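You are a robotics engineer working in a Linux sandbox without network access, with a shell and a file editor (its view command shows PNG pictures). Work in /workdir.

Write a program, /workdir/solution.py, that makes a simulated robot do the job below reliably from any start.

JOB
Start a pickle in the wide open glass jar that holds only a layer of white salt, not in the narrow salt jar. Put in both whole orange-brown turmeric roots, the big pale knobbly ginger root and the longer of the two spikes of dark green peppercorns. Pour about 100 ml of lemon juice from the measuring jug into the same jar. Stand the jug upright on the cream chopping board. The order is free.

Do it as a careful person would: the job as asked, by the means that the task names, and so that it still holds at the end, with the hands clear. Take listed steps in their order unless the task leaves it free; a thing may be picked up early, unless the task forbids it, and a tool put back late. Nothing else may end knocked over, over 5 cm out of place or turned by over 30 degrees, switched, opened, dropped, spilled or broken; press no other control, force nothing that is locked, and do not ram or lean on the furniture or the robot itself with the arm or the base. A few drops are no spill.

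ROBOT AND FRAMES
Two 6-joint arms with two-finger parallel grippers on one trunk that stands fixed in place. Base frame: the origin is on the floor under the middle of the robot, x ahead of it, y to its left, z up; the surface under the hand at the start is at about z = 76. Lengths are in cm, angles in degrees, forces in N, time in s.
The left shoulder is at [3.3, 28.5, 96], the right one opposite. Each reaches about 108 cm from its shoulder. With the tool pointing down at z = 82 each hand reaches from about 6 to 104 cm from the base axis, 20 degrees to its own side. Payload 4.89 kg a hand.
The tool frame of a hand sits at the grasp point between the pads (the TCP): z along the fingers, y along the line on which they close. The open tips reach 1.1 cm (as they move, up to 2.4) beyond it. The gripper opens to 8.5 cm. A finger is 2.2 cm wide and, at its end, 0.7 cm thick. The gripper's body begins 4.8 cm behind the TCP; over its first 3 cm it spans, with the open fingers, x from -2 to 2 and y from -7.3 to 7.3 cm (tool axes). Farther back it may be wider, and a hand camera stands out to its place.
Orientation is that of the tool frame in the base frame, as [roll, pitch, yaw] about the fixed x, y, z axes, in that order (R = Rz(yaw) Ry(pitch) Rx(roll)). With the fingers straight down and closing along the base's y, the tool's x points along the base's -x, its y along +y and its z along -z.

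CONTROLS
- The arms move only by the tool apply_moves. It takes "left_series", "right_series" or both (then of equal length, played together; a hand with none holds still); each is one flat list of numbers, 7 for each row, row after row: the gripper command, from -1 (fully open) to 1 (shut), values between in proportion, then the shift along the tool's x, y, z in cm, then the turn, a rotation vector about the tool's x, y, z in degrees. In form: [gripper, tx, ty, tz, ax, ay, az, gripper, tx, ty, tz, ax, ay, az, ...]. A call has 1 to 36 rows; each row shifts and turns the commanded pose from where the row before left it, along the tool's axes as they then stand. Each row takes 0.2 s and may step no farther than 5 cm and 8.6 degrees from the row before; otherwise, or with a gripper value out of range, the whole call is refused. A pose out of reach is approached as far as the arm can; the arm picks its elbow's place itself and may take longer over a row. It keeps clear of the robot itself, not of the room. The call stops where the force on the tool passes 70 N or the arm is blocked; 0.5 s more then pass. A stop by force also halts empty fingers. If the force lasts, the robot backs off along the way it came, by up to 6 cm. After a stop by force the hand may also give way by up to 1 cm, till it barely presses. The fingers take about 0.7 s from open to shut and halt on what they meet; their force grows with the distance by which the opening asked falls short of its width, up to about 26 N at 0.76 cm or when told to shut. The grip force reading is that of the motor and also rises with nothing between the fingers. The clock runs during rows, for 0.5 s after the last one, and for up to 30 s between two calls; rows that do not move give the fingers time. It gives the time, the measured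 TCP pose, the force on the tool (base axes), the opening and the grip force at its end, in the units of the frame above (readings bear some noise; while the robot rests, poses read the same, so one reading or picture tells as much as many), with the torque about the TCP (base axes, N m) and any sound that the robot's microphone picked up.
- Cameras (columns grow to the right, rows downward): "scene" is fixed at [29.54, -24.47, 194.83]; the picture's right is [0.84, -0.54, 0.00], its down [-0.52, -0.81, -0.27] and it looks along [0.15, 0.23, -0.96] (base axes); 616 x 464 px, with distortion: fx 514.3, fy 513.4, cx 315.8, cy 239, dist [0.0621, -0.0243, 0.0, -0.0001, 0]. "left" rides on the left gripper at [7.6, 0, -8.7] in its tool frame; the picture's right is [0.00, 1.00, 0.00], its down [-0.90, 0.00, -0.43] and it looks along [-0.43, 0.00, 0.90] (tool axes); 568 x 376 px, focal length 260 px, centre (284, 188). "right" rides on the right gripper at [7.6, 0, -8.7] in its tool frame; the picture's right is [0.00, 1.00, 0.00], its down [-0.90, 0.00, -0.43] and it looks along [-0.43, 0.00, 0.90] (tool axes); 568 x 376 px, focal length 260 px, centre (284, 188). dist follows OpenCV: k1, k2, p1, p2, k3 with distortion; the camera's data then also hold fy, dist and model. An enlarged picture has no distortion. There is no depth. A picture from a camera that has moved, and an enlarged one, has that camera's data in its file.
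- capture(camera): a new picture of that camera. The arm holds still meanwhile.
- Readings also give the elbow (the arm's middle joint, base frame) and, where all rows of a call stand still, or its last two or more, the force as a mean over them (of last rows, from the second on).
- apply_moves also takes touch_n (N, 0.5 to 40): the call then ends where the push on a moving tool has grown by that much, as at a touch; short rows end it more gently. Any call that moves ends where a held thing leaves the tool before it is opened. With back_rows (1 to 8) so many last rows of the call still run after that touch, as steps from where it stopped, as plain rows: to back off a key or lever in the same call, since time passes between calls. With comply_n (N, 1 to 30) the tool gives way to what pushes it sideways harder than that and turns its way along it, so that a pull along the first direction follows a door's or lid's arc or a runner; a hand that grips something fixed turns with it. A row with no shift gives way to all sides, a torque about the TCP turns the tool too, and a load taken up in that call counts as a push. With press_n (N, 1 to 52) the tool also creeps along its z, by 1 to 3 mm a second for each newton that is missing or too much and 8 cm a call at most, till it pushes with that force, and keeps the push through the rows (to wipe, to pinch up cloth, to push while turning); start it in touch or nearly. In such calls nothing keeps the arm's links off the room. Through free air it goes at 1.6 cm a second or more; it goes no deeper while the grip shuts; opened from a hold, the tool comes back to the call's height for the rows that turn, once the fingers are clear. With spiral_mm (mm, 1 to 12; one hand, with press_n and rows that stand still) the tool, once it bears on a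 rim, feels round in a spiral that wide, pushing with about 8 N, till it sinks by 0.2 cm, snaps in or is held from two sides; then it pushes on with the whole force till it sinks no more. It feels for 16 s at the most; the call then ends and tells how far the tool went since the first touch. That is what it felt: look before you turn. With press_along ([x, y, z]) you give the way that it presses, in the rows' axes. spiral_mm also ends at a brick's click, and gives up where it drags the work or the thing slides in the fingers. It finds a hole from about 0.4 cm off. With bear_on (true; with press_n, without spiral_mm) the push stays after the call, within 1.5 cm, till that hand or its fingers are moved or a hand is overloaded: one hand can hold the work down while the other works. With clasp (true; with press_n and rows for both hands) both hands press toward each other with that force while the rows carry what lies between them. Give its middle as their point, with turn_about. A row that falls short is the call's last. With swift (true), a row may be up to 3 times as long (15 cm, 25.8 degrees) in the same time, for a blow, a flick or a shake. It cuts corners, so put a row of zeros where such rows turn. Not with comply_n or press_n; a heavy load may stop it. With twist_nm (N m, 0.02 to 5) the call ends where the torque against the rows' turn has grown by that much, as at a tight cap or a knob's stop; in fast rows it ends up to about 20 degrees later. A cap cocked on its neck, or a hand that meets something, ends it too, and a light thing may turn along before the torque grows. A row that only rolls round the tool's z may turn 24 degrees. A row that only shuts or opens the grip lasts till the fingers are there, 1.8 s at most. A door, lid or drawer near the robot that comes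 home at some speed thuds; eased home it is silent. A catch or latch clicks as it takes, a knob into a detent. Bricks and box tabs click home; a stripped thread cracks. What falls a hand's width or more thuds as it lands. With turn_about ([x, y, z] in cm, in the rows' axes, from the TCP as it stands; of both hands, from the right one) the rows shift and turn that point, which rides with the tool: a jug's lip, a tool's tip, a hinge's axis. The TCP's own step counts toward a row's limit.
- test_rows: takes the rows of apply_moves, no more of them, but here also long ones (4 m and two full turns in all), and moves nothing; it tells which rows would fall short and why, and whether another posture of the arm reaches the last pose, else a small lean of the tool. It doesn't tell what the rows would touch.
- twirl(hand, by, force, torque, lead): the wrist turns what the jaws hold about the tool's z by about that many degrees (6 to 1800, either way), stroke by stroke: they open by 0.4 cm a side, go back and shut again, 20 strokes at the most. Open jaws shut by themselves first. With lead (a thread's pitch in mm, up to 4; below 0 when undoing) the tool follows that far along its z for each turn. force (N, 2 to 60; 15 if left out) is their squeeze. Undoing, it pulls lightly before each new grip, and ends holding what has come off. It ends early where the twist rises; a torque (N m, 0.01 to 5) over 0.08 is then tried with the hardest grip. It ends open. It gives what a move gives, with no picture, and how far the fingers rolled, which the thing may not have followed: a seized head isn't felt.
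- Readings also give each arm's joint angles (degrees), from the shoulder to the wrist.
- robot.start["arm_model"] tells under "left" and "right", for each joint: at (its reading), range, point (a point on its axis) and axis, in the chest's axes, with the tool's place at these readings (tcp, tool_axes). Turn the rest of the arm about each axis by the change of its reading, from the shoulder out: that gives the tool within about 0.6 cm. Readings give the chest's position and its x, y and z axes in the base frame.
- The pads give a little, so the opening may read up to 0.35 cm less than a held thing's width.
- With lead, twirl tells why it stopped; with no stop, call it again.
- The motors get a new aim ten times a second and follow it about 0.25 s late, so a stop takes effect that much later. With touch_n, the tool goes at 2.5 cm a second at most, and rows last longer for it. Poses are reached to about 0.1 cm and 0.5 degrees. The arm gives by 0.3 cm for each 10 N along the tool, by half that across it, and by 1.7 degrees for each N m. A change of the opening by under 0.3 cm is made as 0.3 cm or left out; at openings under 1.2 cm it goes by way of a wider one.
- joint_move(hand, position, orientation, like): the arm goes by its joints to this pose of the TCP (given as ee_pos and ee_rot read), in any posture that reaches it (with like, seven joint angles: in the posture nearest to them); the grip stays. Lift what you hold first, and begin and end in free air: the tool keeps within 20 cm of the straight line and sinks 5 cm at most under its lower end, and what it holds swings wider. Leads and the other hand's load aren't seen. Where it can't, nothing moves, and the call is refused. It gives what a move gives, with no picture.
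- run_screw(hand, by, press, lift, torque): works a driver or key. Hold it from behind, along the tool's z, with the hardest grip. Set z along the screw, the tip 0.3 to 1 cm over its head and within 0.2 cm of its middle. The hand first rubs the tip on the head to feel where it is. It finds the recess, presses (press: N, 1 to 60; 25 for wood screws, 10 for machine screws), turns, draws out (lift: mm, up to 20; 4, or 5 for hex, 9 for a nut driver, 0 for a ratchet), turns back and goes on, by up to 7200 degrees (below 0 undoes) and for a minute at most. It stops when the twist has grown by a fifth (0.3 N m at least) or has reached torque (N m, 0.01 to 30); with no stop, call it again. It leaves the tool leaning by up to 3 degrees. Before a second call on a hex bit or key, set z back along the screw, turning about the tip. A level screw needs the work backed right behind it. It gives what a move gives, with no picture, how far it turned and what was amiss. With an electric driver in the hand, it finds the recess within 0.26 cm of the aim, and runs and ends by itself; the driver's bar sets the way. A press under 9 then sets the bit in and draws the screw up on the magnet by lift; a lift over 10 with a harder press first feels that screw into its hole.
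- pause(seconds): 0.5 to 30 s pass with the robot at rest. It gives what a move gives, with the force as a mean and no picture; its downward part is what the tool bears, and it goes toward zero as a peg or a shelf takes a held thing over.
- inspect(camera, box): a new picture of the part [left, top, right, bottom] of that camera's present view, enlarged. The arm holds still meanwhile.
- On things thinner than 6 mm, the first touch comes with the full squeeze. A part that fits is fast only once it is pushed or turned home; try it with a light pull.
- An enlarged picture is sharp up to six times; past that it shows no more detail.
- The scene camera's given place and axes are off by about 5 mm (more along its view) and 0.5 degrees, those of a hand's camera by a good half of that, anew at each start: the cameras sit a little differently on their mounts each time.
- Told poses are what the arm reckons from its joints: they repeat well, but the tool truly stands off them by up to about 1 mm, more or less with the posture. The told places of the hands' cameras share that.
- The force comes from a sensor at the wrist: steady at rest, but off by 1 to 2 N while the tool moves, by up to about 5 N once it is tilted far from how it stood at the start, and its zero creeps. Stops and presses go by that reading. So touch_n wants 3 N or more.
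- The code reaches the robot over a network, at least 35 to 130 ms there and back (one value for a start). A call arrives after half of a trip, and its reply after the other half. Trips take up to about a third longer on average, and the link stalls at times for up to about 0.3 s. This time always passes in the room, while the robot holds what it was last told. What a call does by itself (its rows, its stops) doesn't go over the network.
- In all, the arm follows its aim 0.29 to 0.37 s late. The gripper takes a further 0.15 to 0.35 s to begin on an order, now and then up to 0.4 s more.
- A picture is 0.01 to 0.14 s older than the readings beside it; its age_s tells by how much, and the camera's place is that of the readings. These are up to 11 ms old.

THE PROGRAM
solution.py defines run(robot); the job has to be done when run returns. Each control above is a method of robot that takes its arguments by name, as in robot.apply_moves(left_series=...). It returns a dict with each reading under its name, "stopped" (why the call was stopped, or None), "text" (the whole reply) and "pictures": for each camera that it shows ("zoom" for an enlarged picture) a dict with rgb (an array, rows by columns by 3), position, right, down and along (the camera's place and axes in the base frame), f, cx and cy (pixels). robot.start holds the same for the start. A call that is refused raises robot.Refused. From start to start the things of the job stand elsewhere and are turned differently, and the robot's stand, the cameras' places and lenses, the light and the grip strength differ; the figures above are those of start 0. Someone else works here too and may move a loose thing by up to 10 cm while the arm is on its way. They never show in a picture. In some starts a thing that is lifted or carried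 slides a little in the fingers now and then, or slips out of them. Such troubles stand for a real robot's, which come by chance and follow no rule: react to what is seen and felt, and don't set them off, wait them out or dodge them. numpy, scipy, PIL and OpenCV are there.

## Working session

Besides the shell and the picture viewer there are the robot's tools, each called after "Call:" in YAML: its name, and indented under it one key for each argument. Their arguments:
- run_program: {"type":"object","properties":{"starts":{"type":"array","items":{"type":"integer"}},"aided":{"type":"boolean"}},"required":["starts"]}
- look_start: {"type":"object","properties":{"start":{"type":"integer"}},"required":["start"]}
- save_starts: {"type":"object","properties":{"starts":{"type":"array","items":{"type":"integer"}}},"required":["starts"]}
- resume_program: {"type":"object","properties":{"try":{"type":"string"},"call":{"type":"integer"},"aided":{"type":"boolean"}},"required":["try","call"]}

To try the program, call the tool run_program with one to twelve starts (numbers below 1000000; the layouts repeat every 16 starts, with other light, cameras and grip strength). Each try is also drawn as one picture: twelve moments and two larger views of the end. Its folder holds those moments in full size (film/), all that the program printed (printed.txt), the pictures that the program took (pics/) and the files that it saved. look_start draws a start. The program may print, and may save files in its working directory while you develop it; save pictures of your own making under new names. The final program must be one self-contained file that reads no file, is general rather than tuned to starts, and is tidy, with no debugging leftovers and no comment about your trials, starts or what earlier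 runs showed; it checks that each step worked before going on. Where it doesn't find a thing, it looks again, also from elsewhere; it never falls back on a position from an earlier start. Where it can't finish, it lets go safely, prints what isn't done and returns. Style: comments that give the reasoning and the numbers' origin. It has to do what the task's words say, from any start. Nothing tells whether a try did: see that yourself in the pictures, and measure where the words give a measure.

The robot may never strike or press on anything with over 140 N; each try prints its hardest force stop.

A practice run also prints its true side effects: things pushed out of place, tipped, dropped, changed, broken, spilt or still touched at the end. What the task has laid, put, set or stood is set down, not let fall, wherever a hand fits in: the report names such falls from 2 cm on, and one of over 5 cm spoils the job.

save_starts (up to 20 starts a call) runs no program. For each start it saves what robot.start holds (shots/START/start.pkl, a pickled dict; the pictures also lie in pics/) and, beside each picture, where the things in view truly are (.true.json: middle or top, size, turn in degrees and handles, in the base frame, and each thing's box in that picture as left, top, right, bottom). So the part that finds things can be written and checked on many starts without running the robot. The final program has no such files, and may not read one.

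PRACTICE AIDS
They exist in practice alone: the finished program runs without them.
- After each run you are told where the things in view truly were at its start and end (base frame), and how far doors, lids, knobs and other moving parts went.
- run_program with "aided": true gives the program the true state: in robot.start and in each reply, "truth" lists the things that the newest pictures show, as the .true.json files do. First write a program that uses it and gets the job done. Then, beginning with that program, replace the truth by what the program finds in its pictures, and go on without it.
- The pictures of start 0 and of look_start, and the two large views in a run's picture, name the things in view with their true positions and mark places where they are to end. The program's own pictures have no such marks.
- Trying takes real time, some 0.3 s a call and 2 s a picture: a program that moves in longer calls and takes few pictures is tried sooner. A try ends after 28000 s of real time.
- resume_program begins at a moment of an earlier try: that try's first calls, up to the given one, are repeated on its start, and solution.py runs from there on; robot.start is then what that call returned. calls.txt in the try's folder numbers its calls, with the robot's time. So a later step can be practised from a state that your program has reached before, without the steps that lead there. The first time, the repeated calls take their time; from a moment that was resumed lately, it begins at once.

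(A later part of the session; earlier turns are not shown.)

View /workdir/v/sheet0.png

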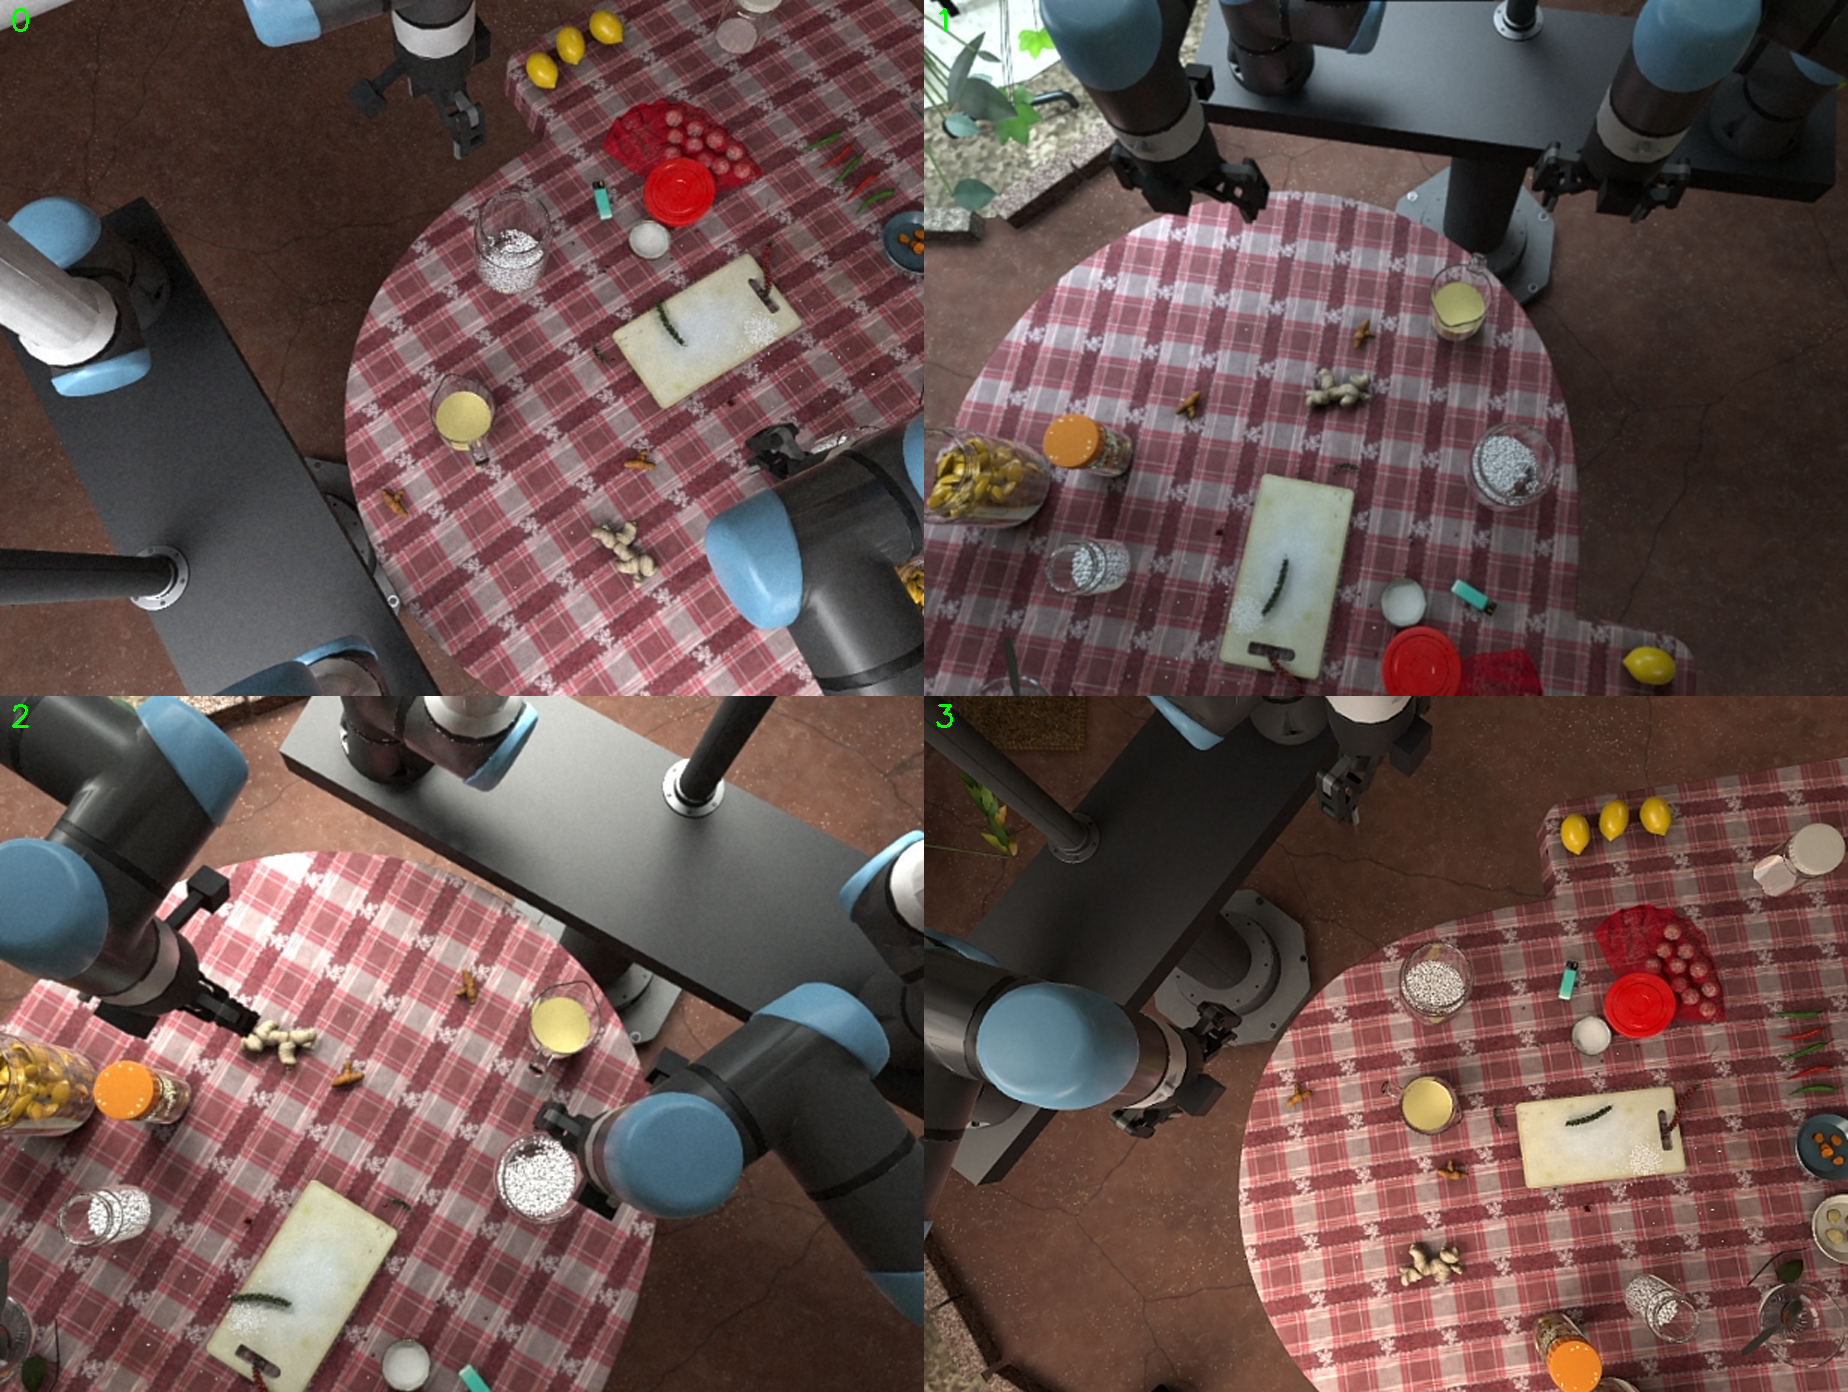

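View /workdir/v/sheet1.png

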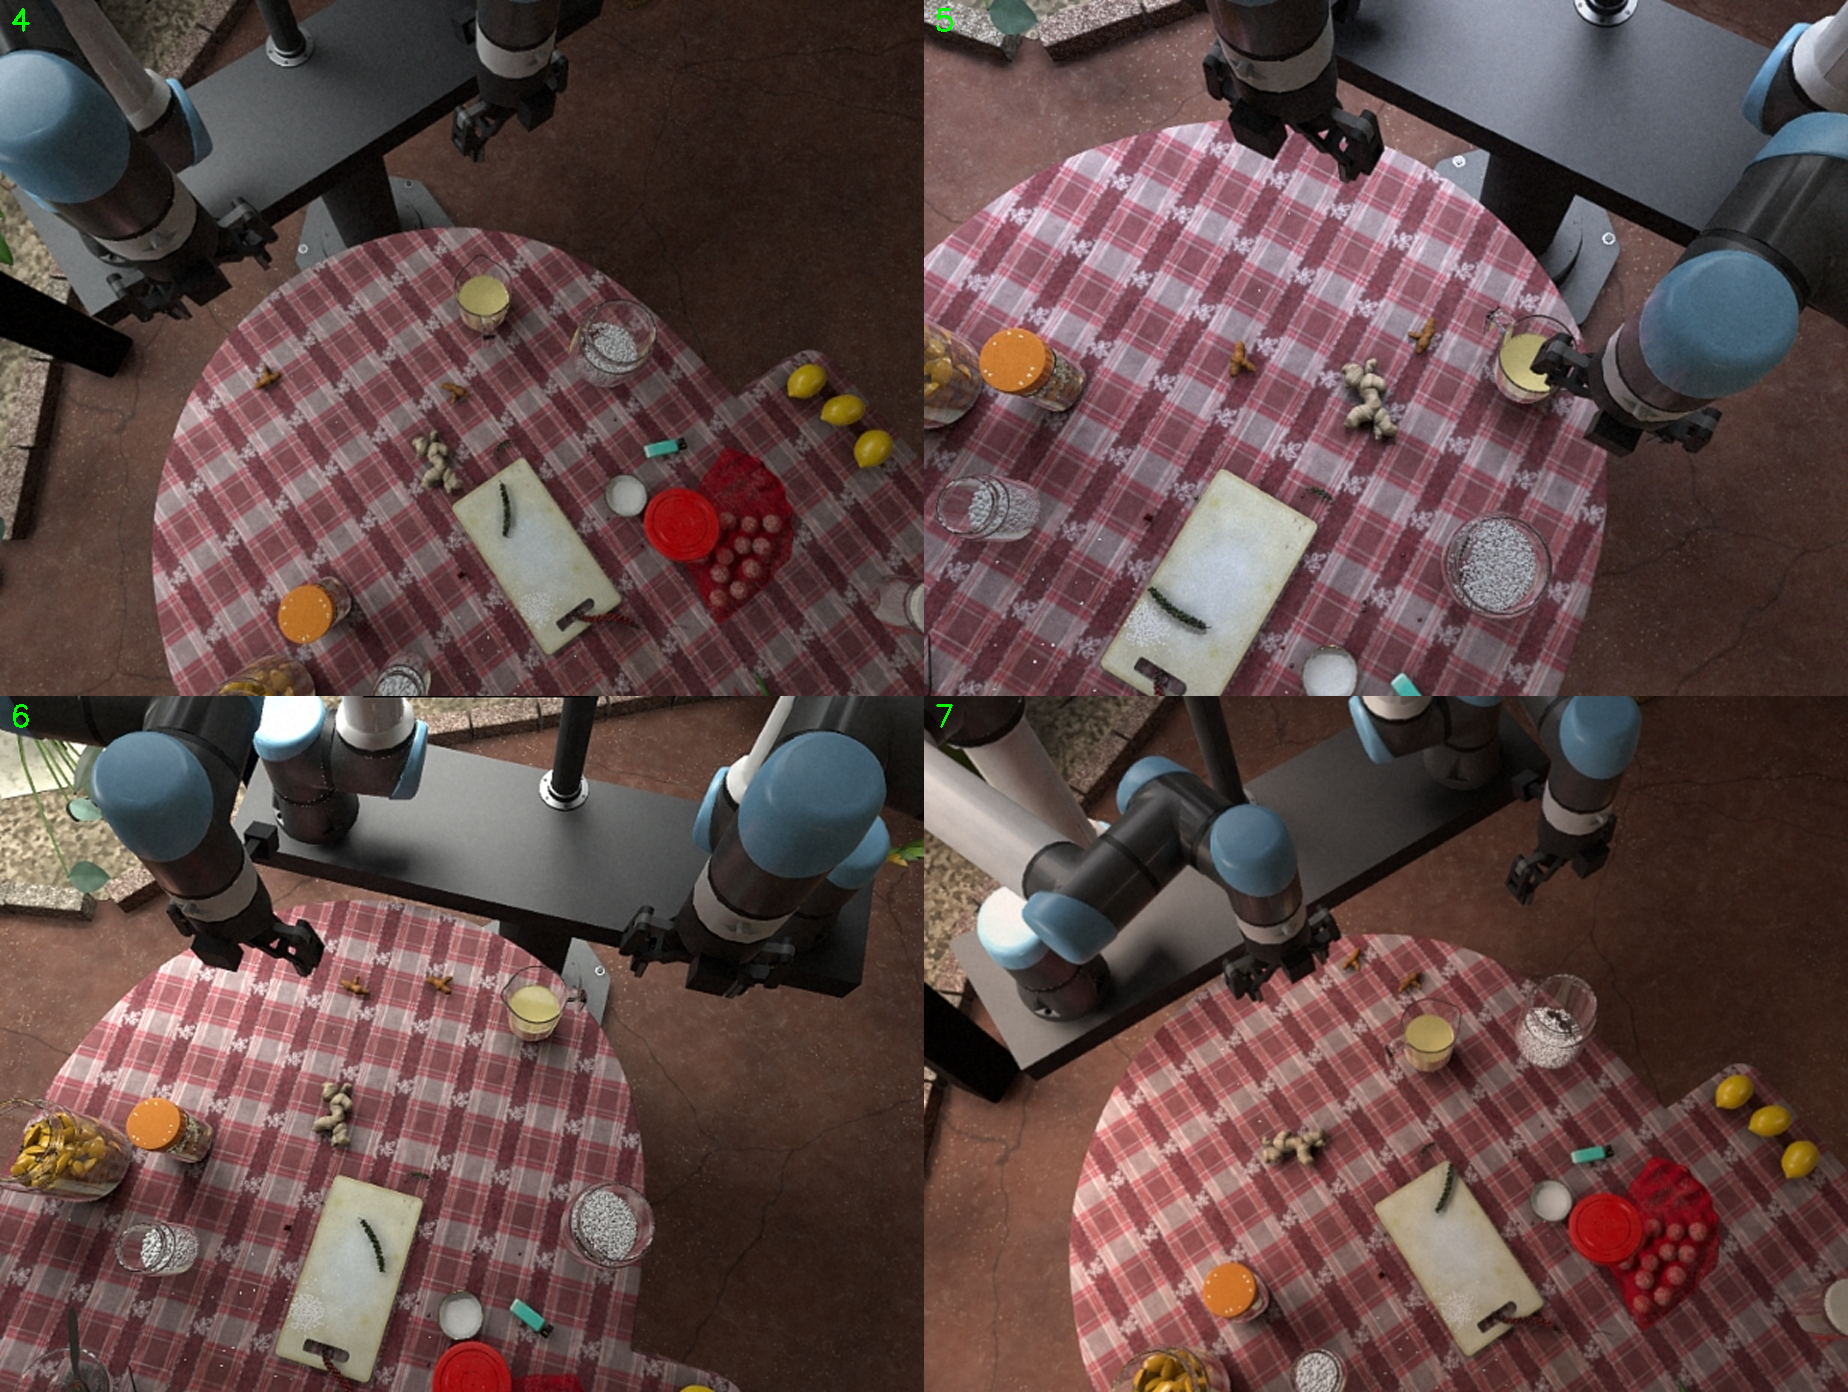

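View /workdir/v/sheet2.png

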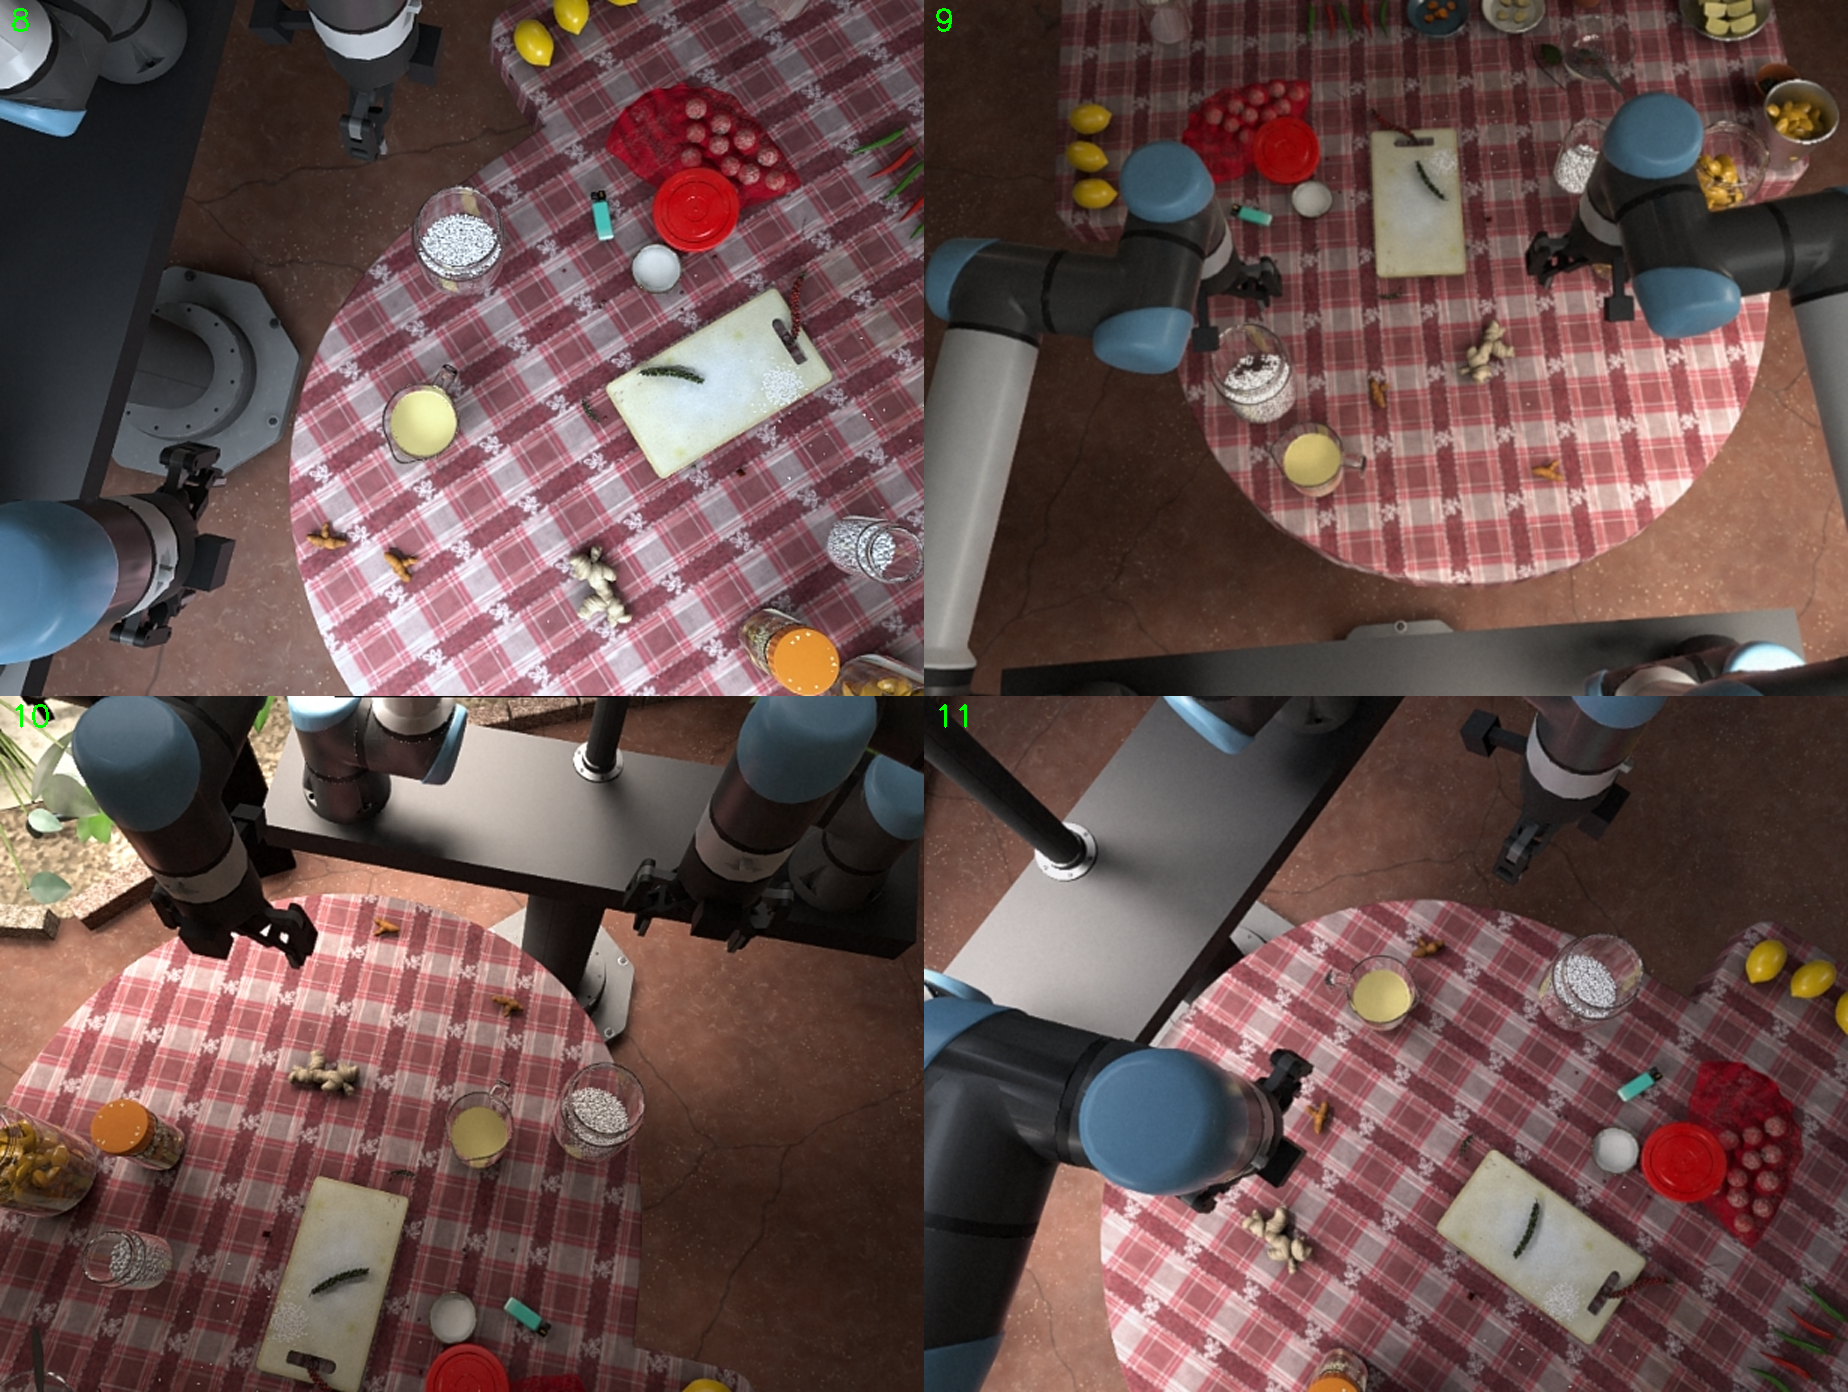

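View /workdir/v/sheet3.png

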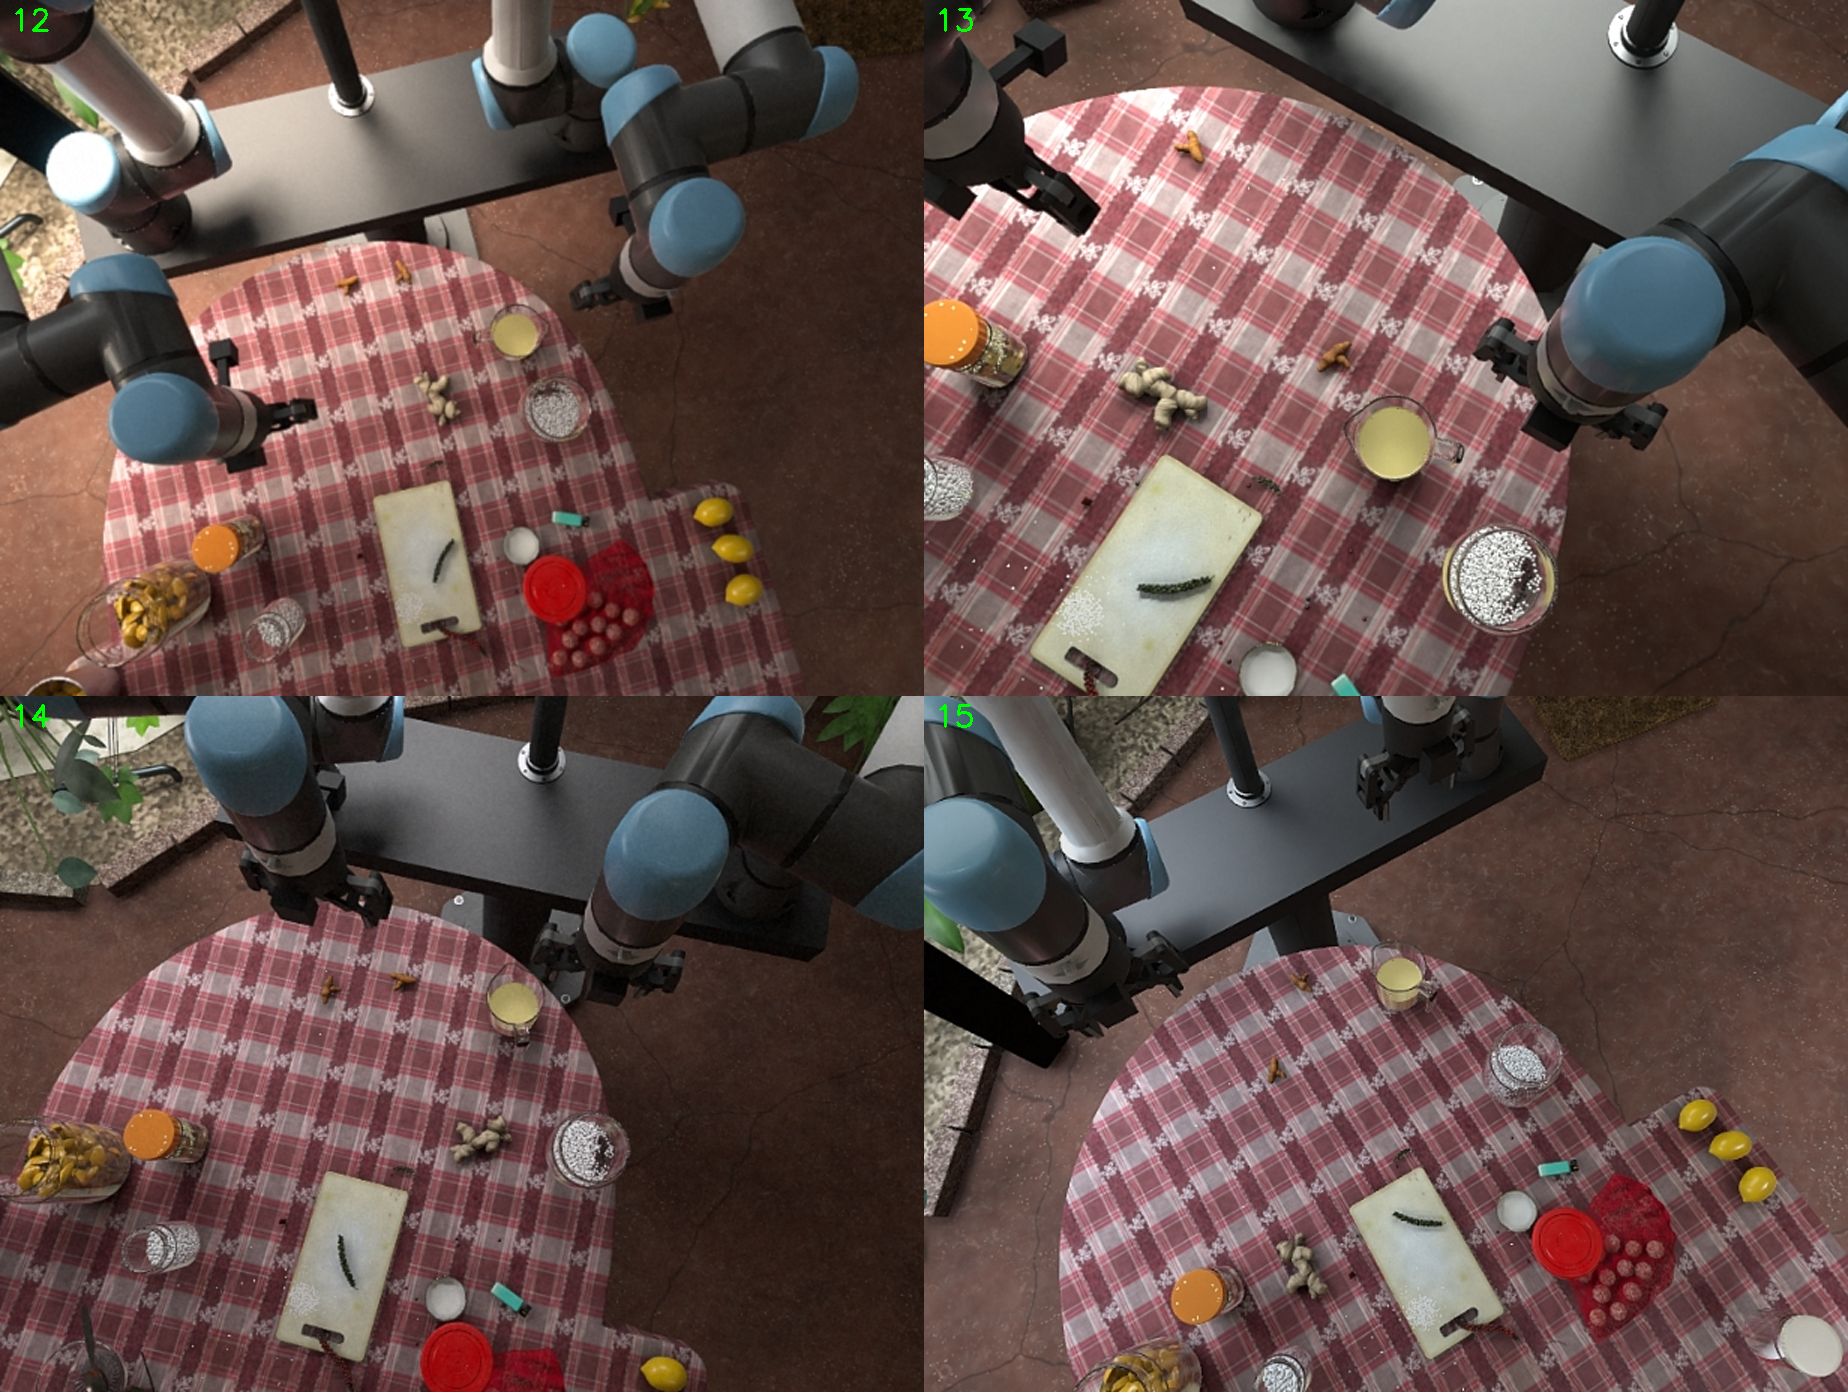

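```bash
cd /workdir; cat > dev/base.py <<'E'
import numpy as np, cv2, pickle, time
from scipy.spatial.transform import Rotation as Rot

def unit(v):
    v=np.asarray(v,float); return v/np.linalg.norm(v)
def rot(axis,deg): return Rot.from_rotvec(unit(axis)*np.radians(deg)).as_matrix()
UP=np.array([0,0,1.])
DOWN=np.diag([-1.,1,-1])
CAM_P=np.array([7.6,0,-8.7]); CAM_R=np.array([[0,1,0],[-.9026,0,-.4305],[-.4305,0,.9026]]).T
def cam_pose(eye,target,up=UP):
    a=unit(np.asarray(target,float)-eye); r=unit(np.cross(a,up)); d=np.cross(a,r)
    R=np.column_stack([r,d,a])@CAM_R.T
    return np.asarray(eye,float)-R@CAM_P,R
class Bot:
    def __init__(s,robot):
        s.r=robot; s.last=robot.start; s.g={'left':-1.,'right':-1.}; s.n=0
        s.cmd={h:s.pose(h) for h in s.g}
    def pose(s,h):
        return np.array(s.last[h+'_ee_pos'],float),Rot.from_euler('xyz',s.last[h+'_ee_rot'],degrees=True).as_matrix()
    def rows(s,h,poses,step=4.5,turn=8.):
        p,R=s.pose(h); out=[]
        for P,Q in poses:
            P=np.asarray(P,float)
            rv=Rot.from_matrix(R.T@Q).as_rotvec()
            n=max(1,int(np.ceil(max(np.linalg.norm(P-p)/step,np.degrees(np.linalg.norm(rv))/turn))))
            for i in range(n):
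                Ri=R@Rot.from_rotvec(rv*i/n).as_matrix()
                out.append([s.g[h],*(Ri.T@(P-p)/n),*np.degrees(rv/n)])
            p,R=P,Q
        return out
    def go(s,h,poses,step=4.5,turn=8.,**kw):
        rows=s.rows(h,poses,step,turn)
        for i in range(0,len(rows),36):
            s.last=s.r.apply_moves(**{h+'_series':[float(x) for r in rows[i:i+36] for x in r]},**kw)
            if s.last['stopped']: print('STOPPED',s.last['stopped']); break
        return s.last
    def grip(s,h,g,n=1):
        s.g[h]=g
        s.last=s.r.apply_moves(**{h+'_series':[g,0,0,0,0,0,0]*n}); return s.last
    def snap(s,cam,name,box=None):
        r=s.r.capture(camera=cam) if box is None else s.r.inspect(camera=cam,box=[int(b) for b in box])
        p=r['pictures']['zoom' if box is not None else cam]
        pickle.dump(dict(p,truth=r.get('truth'),read={k:v for k,v in r.items() if k not in('pictures','truth')}),open(name+'.pkl','wb')); cv2.imwrite(name+'.png',p['rgb'][:,:,::-1])
        return p
def truth(r,name):
    t=r['truth']; t=t['things'] if isinstance(t,dict) else t
    return [x for x in t if x['name']==name]
E
cat > dev/e1.py <<'E'
def run(robot):
    b=Bot(robot)
    print(robot.start['truth'])
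    jug=np.array(truth(robot.start,'measuring jug')[0]['centre']); jar=np.array(truth(robot.start,'wide jar')[0]['centre'])
    gin=np.array(truth(robot.start,'ginger root')[0]['centre'])
    r=b.go('left',[([45,45,120],DOWN)]); print(r['text'], list(r.keys()), list(r['pictures'].keys()))
    h='right'
    p,R=cam_pose(gin+[0,0,22],gin,[-1,0,0]); b.go(h,[(p,R)]); b.snap(h,'gin'); z=b.snap(h,'ginz',[184,88,384,288]); print({k:(v if k!='rgb' else v.shape) for k,v in z.items()})
    p,R=cam_pose(jug+[0,0,32],jug,[-1,0,0]); b.go(h,[(p,R)]); b.snap(h,'jugtop'); b.snap(h,'jugtopz',[184,108,384,268])
    p,R=cam_pose(jar+[0,0,34],jar,[-1,0,0]); b.go(h,[(p,R)]); b.snap(h,'jartop'); b.snap(h,'jartopz',[184,108,384,268])
    print(b.last['text'])
    p,R=cam_pose(jar+[0,-28,22],jar); p0,R0=b.pose(h)
    print(robot.test_rows(right_series=[float(x) for r in b.rows(h,[(p,R)],100,100) for x in r])['text'])
    b.go(h,[(p,R)]); print(b.last['text']); b.snap(h,'jarside'); b.snap(h,'jarsidez',[184,88,384,288])
E
cat dev/base.py dev/e1.py > solution.py
```

```text
(no output)
```

Call:
run_program:
  starts: [0]
  aided: true

```text
start 0: the program ran to its end; ended at 13 s after 14 calls; force stops 0; side effects: none; picture: runs/002_start0/film.png
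truly, at the start (base frame, cm): turmeric root middle [25.2, -8.9, 76.8], turned 32.0 degrees; wide jar middle [61.4, 14.3, 83.6], turned 82.0 degrees; turmeric root middle [59.3, -24.4, 76.8], turned -99.0 degrees; ginger root middle [50.5, -33.6, 77.4], turned 96.0 degrees; green pepper spike middle [76.7, -8.7, 77.4], turned -60.0 degrees; measuring jug middle [39.8, -5.8, 81.8], turned -101.0 degrees; chopping board top [79.8, -12.8, 76.8], turned 88.0 degrees; orange lid middle [68.0, -44.0, 88.9], turned 90.0 degrees; small pickle jar middle [68.0, -44.0, 82.9], turned 90.0 degrees; big pickle jar middle [75.0, -58.0, 86.2], turned 90.0 degrees
truly, at the end (base frame, cm): turmeric root middle [25.2, -8.9, 76.8], turned 32.0 degrees; wide jar middle [61.4, 14.3, 83.6], turned 82.0 degrees; turmeric root middle [59.3, -24.4, 76.8], turned -99.0 degrees; ginger root middle [50.5, -33.6, 77.4], turned 96.0 degrees; green pepper spike middle [76.7, -8.7, 77.4], turned -60.0 degrees; measuring jug middle [39.8, -5.8, 81.8], turned -101.0 degrees; chopping board top [79.8, -12.8, 76.8], turned 88.0 degrees; green pepper spike middle [64.5, -7.2, 76.5], turned 90.0 degrees; peppercorn middle [66.2, 5.9, 76.3], turned 90.0 degrees; chopping board middle [81.3, -12.8, 76.4], turned 88.0 degrees; peppercorn middle [72.1, 11.3, 76.3], turned 90.0 degrees; gold lid middle [82.9, 4.8, 76.5], turned 110.0 degrees; lighter middle [80.6, 15.1, 76.6], turned 68.0 degrees; lighter button middle [81.2, 18.1, 76.6], slid to -0.0 (shut 0.0, open 0.4); red lid middle [91.3, 8.7, 78.4], turned 98.0 degrees; orange lid middle [68.0, -44.0, 88.9], turned 90.0 degrees
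truly, parts that move: lighter button slides from 0 (shut) to 4 (open) mm: -0 at the start, -0 to -0 on the way, -0 at the end
 tool's z of: [150.0, -200.0]
chest position: [-0.0, 0.03, 96.0]
chest axes: [[1.0, 0.0001, 0.0], [-0.0001, 1.0, -0.0001], [0.0, 0.0001, 1.0]] ['stopped', 'text', 'time_s', 'left_ee_pos', 'left_ee_rot', 'left_force', 'left_wrist_torque', 'left_finger_gap', 'left_grip_force', 'left_joint angles', 'left_elbow', 'right_ee_pos', 'right_ee_rot', 'right_force', 'right_wrist_torque', 'right_finger_gap', 'right_grip_force', 'right_joint angles', 'right_elbow', "left joints allow a turn about the tool's z of", 'chest position', 'chest axes', 'truth', 'pictures'] []
{'position': array([ 50.43, -33.66,  99.4 ]), 'right': array([-2.0e-04,  1.0e+00, -3.3e-03]), 'down': array([ 1.0e+00,  2.0e-04, -2.8e-03]), 'along': array([-0.0028, -0.0033, -1.    ]), 'f': 488.4, 'cx': 284.0, 'cy': 188.0, 'age_s': 0.022, 'rgb': (376, 568, 3)}
time_s: 9.2
left_ee_pos: [45.0, 45.03, 119.98]
left_ee_rot: [-180.0, 0.0, -180.0]
left_force: [1.0, -0.5, -0.7]
left_wrist_torque: [0.09, 0.12, 0.0]
left_finger_gap: 8.53
left_grip_force: 0.0
left_joint angles: [-24.5, -16.1, 0.0, 95.3, 79.2, 90.0, -24.4]
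left_elbow: [-4.38, 36.51, 136.8]
right_ee_pos: [60.93, 10.96, 105.88]
right_ee_rot: [179.7, -25.2, -179.9]
right_force: [-0.9, 0.2, 0.1]
right_wrist_torque: [-0.02, -0.11, 0.02]
right_finger_gap: 8.53
right_grip_force: 0.2
right_joint angles: [29.8, 63.6, 0.0, 1.3, 42.8, 77.5, 27.3]
right_elbow: [38.71, -22.49, 114.91]
right hand out of reach, approached as far as the arm can: row 6 (row 6: joint 3 at its end (1 is at the shoulder); short by 0.8 cm and 0.0 degrees)
right joints allow a turn about the tool's z of: [140.0, -200.0]
chest position: [0.03, 0.03, 96.0]
chest axes: [[1.0, 0.0, -0.0003], [0.0, 1.0, -0.0001], [0.0003, 0.0001, 1.0]]
every row is in reach
time_s: 12.8
left_ee_pos: [44.96, 44.98, 120.01]
left_ee_rot: [-180.0, 0.0, -180.0]
left_force: [0.0, -0.9, -0.3]
left_wrist_torque: [0.14, 0.01, 0.0]
left_finger_gap: 8.53
left_grip_force: 0.1
left_joint angles: [-24.4, -16.1, 0.0, 95.3, 79.1, 90.0, -24.4]
left_elbow: [-4.38, 36.51, 136.8]
right_ee_pos: [61.31, -7.02, 96.34]
right_ee_rot: [-180.0, -77.1, 89.8]
right_force: [1.1, 1.8, 2.3]
right_wrist_torque: [-0.34, 0.06, 0.14]
right_finger_gap: 8.53
right_grip_force: 0.1
right_joint angles: [-2.1, 28.1, 0.0, 112.6, 132.4, 13.0, 81.5]
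right_elbow: [25.97, -42.01, 133.5]
right joints allow a turn about the tool's z of: [90.0, -250.0]
chest position: [-0.0, 0.02, 96.0]
chest axes: [[1.0, -0.0001, 0.0], [0.0001, 1.0, 0.0], [0.0, 0.0, 1.0]]
```

```bash
cd /workdir; ls -R runs/002_start0 | head -60; cat runs/002_start0/calls.txt; cat > dev/mont.py <<'E'
import sys,cv2,numpy as np
out=sys.argv[1]; cols=int(sys.argv[2]); sc=float(sys.argv[3]); fs=sys.argv[4:]
ims=[cv2.imread(f) for f in fs]
H=max(i.shape[0] for i in ims); W=max(i.shape[1] for i in ims)
rows=(len(ims)+cols-1)//cols
S=np.zeros((rows*H,cols*W,3),np.uint8)
for k,(i,f) in enumerate(zip(ims,fs)):
    i=i.copy(); cv2.putText(i,f.split('/')[-1][:-4],(4,14),0,.5,(0,255,0),1)
    S[k//cols*H:k//cols*H+i.shape[0],k%cols*W:k%cols*W+i.shape[1]]=i
cv2.imwrite(out,cv2.resize(S,None,fx=sc,fy=sc,interpolation=cv2.INTER_CUBIC if sc>1 else cv2.INTER_AREA))
E
cd runs/002_start0; python3 ../../dev/mont.py ../../v/a.png 3 1 gin.png ginz.png jugtop.png jugtopz.png jartop.png jartopz.png jarside.png jarsidez.png
```

```text
runs/002_start0:
calls.txt
film
film.png
gin.pkl
gin.png
ginz.pkl
ginz.png
jarside.pkl
jarside.png
jarsidez.pkl
jarsidez.png
jartop.pkl
jartop.png
jartopz.pkl
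jartopz.png
jugtop.pkl
jugtop.png
jugtopz.pkl
jugtopz.png
pics
printed.txt
solution.py

runs/002_start0/film:
00_0s.png
01_0s.png
02_7s.png
03_7s.png
04_7s.png
05_7s.png
06_13s.png
07_13s.png
08_13s.png
09_13s.png
10_13s.png
11_13s.png

runs/002_start0/pics:
000_left.json
000_left.png
000_right.json
000_right.png
000_scene.json
000_scene.png
003_right.json
003_right.png
004_zoom.json
004_zoom.png
007_right.json
007_right.png
008_zoom.json
008_zoom.png
010_right.json
010_right.png
011_zoom.json
011_zoom.png
015_right.json
015_right.png
016_zoom.json
1 2.2 s apply_moves
2 4.5 s apply_moves
3 4.5 s capture
4 4.6 s inspect
5 6.9 s apply_moves
6 7.0 s capture
7 7.1 s inspect
8 9.2 s apply_moves
9 9.3 s capture
10 9.4 s inspect
11 9.5 s test_rows
12 12.8 s apply_moves
13 12.8 s capture
14 12.9 s inspect
```

View /workdir/v/a.png

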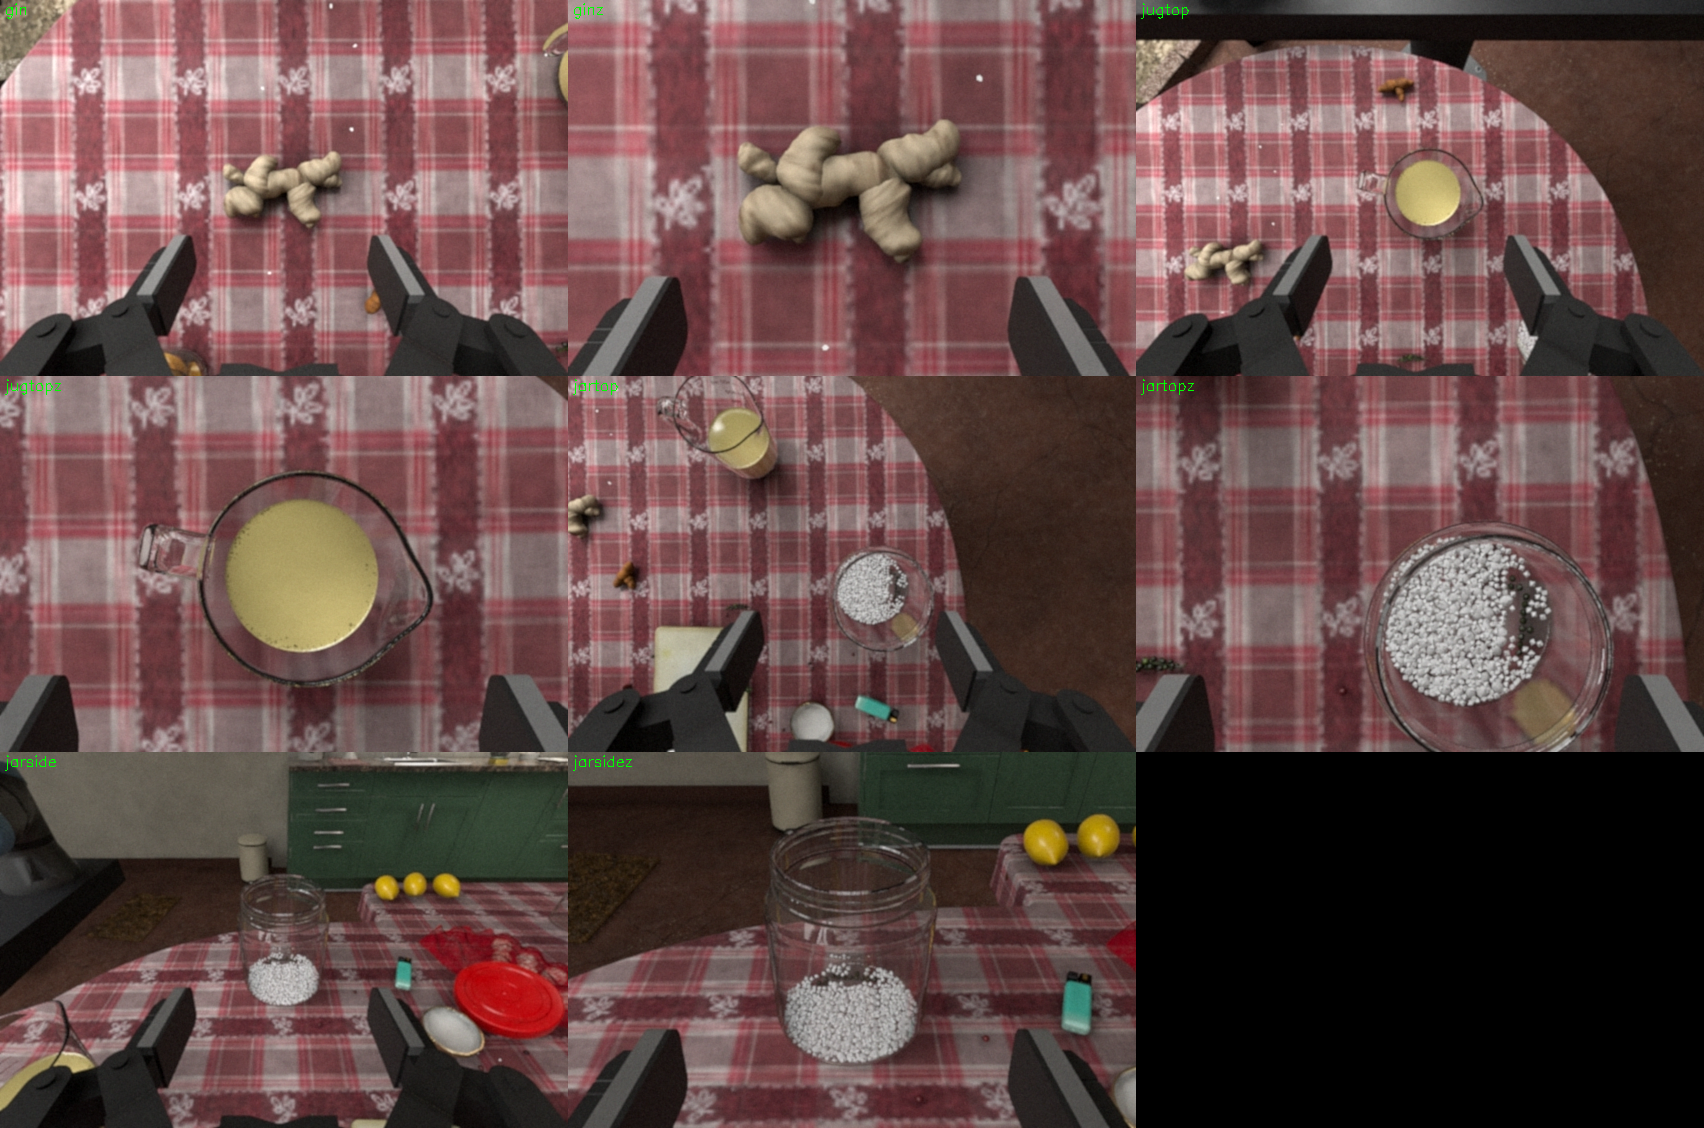

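```bash
cd /workdir; cat > dev/kin_test.py <<'E'
import pickle,numpy as np
exec(open('dev/base.py').read())
for s in [0,5]:
  st=pickle.load(open(f'shots/{s}/start.pkl','rb'))
  for h in ['left','right']:
    m=st['arm_model'][h]; P=np.array(m['point']); A=np.array(m['axis']); tcp=np.array(m['tcp'])
    lat=A[1]
    def perp(v,a): return v-a*(v@a)
    print(h,m['at'],'upper',np.linalg.norm(perp(P[3]-P[1],lat)),'fore',np.linalg.norm(perp(P[4]-P[3],lat)),'lat',[(round((p-P[0])@lat,2)) for p in P],'d5',np.linalg.norm(perp(P[6]-P[5],A[6])),'d6',(tcp-P[5])@np.array(m['tool_axes'][2]))
E
python3 dev/kin_test.py; cat runs/002_start0/printed.txt | head -3 | cut -c1-600
```

```text
left [11.33, 1.97, 0.0, 80.93, 82.91, 90.0, 11.34] upper 42.49521766098584 fore 39.20082346227532 lat [np.float64(0.0), np.float64(-13.8), np.float64(-13.8), np.float64(-0.7), np.float64(-0.7), np.float64(-13.4), np.float64(-13.4)] d5 10.004867817109591 d6 24.210981
right [-7.72, 2.39, 0.0, 79.89, 82.23, 90.02, -7.73] upper 42.49710461389822 fore 39.19823209901971 lat [np.float64(0.0), np.float64(13.79), np.float64(13.79), np.float64(0.7), np.float64(0.71), np.float64(13.4), np.float64(13.39)] d5 9.999148306783963 d6 24.202492999999997
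left [9.92, 0.14, 0.0, 88.32, 88.48, 90.01, 9.94] upper 42.50013066326264 fore 39.1998086204351 lat [np.float64(0.0), np.float64(-13.8), np.float64(-13.8), np.float64(-0.7), np.float64(-0.7), np.float64(-13.4), np.float64(-13.4)] d5 10.006115027510987 d6 24.202785999999996
right [20.61, -1.56, 0.0, 81.07, 79.59, 90.01, 20.55] upper 42.495686237120225 fore 39.199739548994174 lat [np.float64(0.0), np.float64(13.8), np.float64(13.8), np.float64(0.7), np.float64(0.7), np.float64(13.4), np.float64(13.4)] d5 9.99486677266335 d6 24.204558
[{'name': 'turmeric root', 'centre': [25.2, -8.9, 76.8], 'size': [3.6, 5.2, 1.7], 'yaw': 32.0, 'tilt': 1, 'foot_top_z': [75.9, 77.7]}, {'name': 'wide jar', 'centre': [61.4, 14.3, 83.6], 'size': [12.1, 12.1, 15.2], 'yaw': 82.0, 'tilt': 0, 'foot_top_z': [76.0, 91.2]}, {'name': 'turmeric root', 'centre': [59.3, -24.4, 76.8], 'size': [3.4, 4.6, 1.6], 'yaw': -99.0, 'tilt': 7, 'foot_top_z': [75.7, 77.9]}, {'name': 'ginger root', 'centre': [50.5, -33.6, 77.4], 'size': [10.6, 6.8, 2.9], 'yaw': 96.0, 'tilt': 0, 'foot_top_z': [76.0, 78.9]}, {'name': 'green pepper spike', 'centre': [76.7, -8.7, 77.4], 's
time_s: 2.2
left_ee_pos: [44.95, 45.0, 120.0]
```

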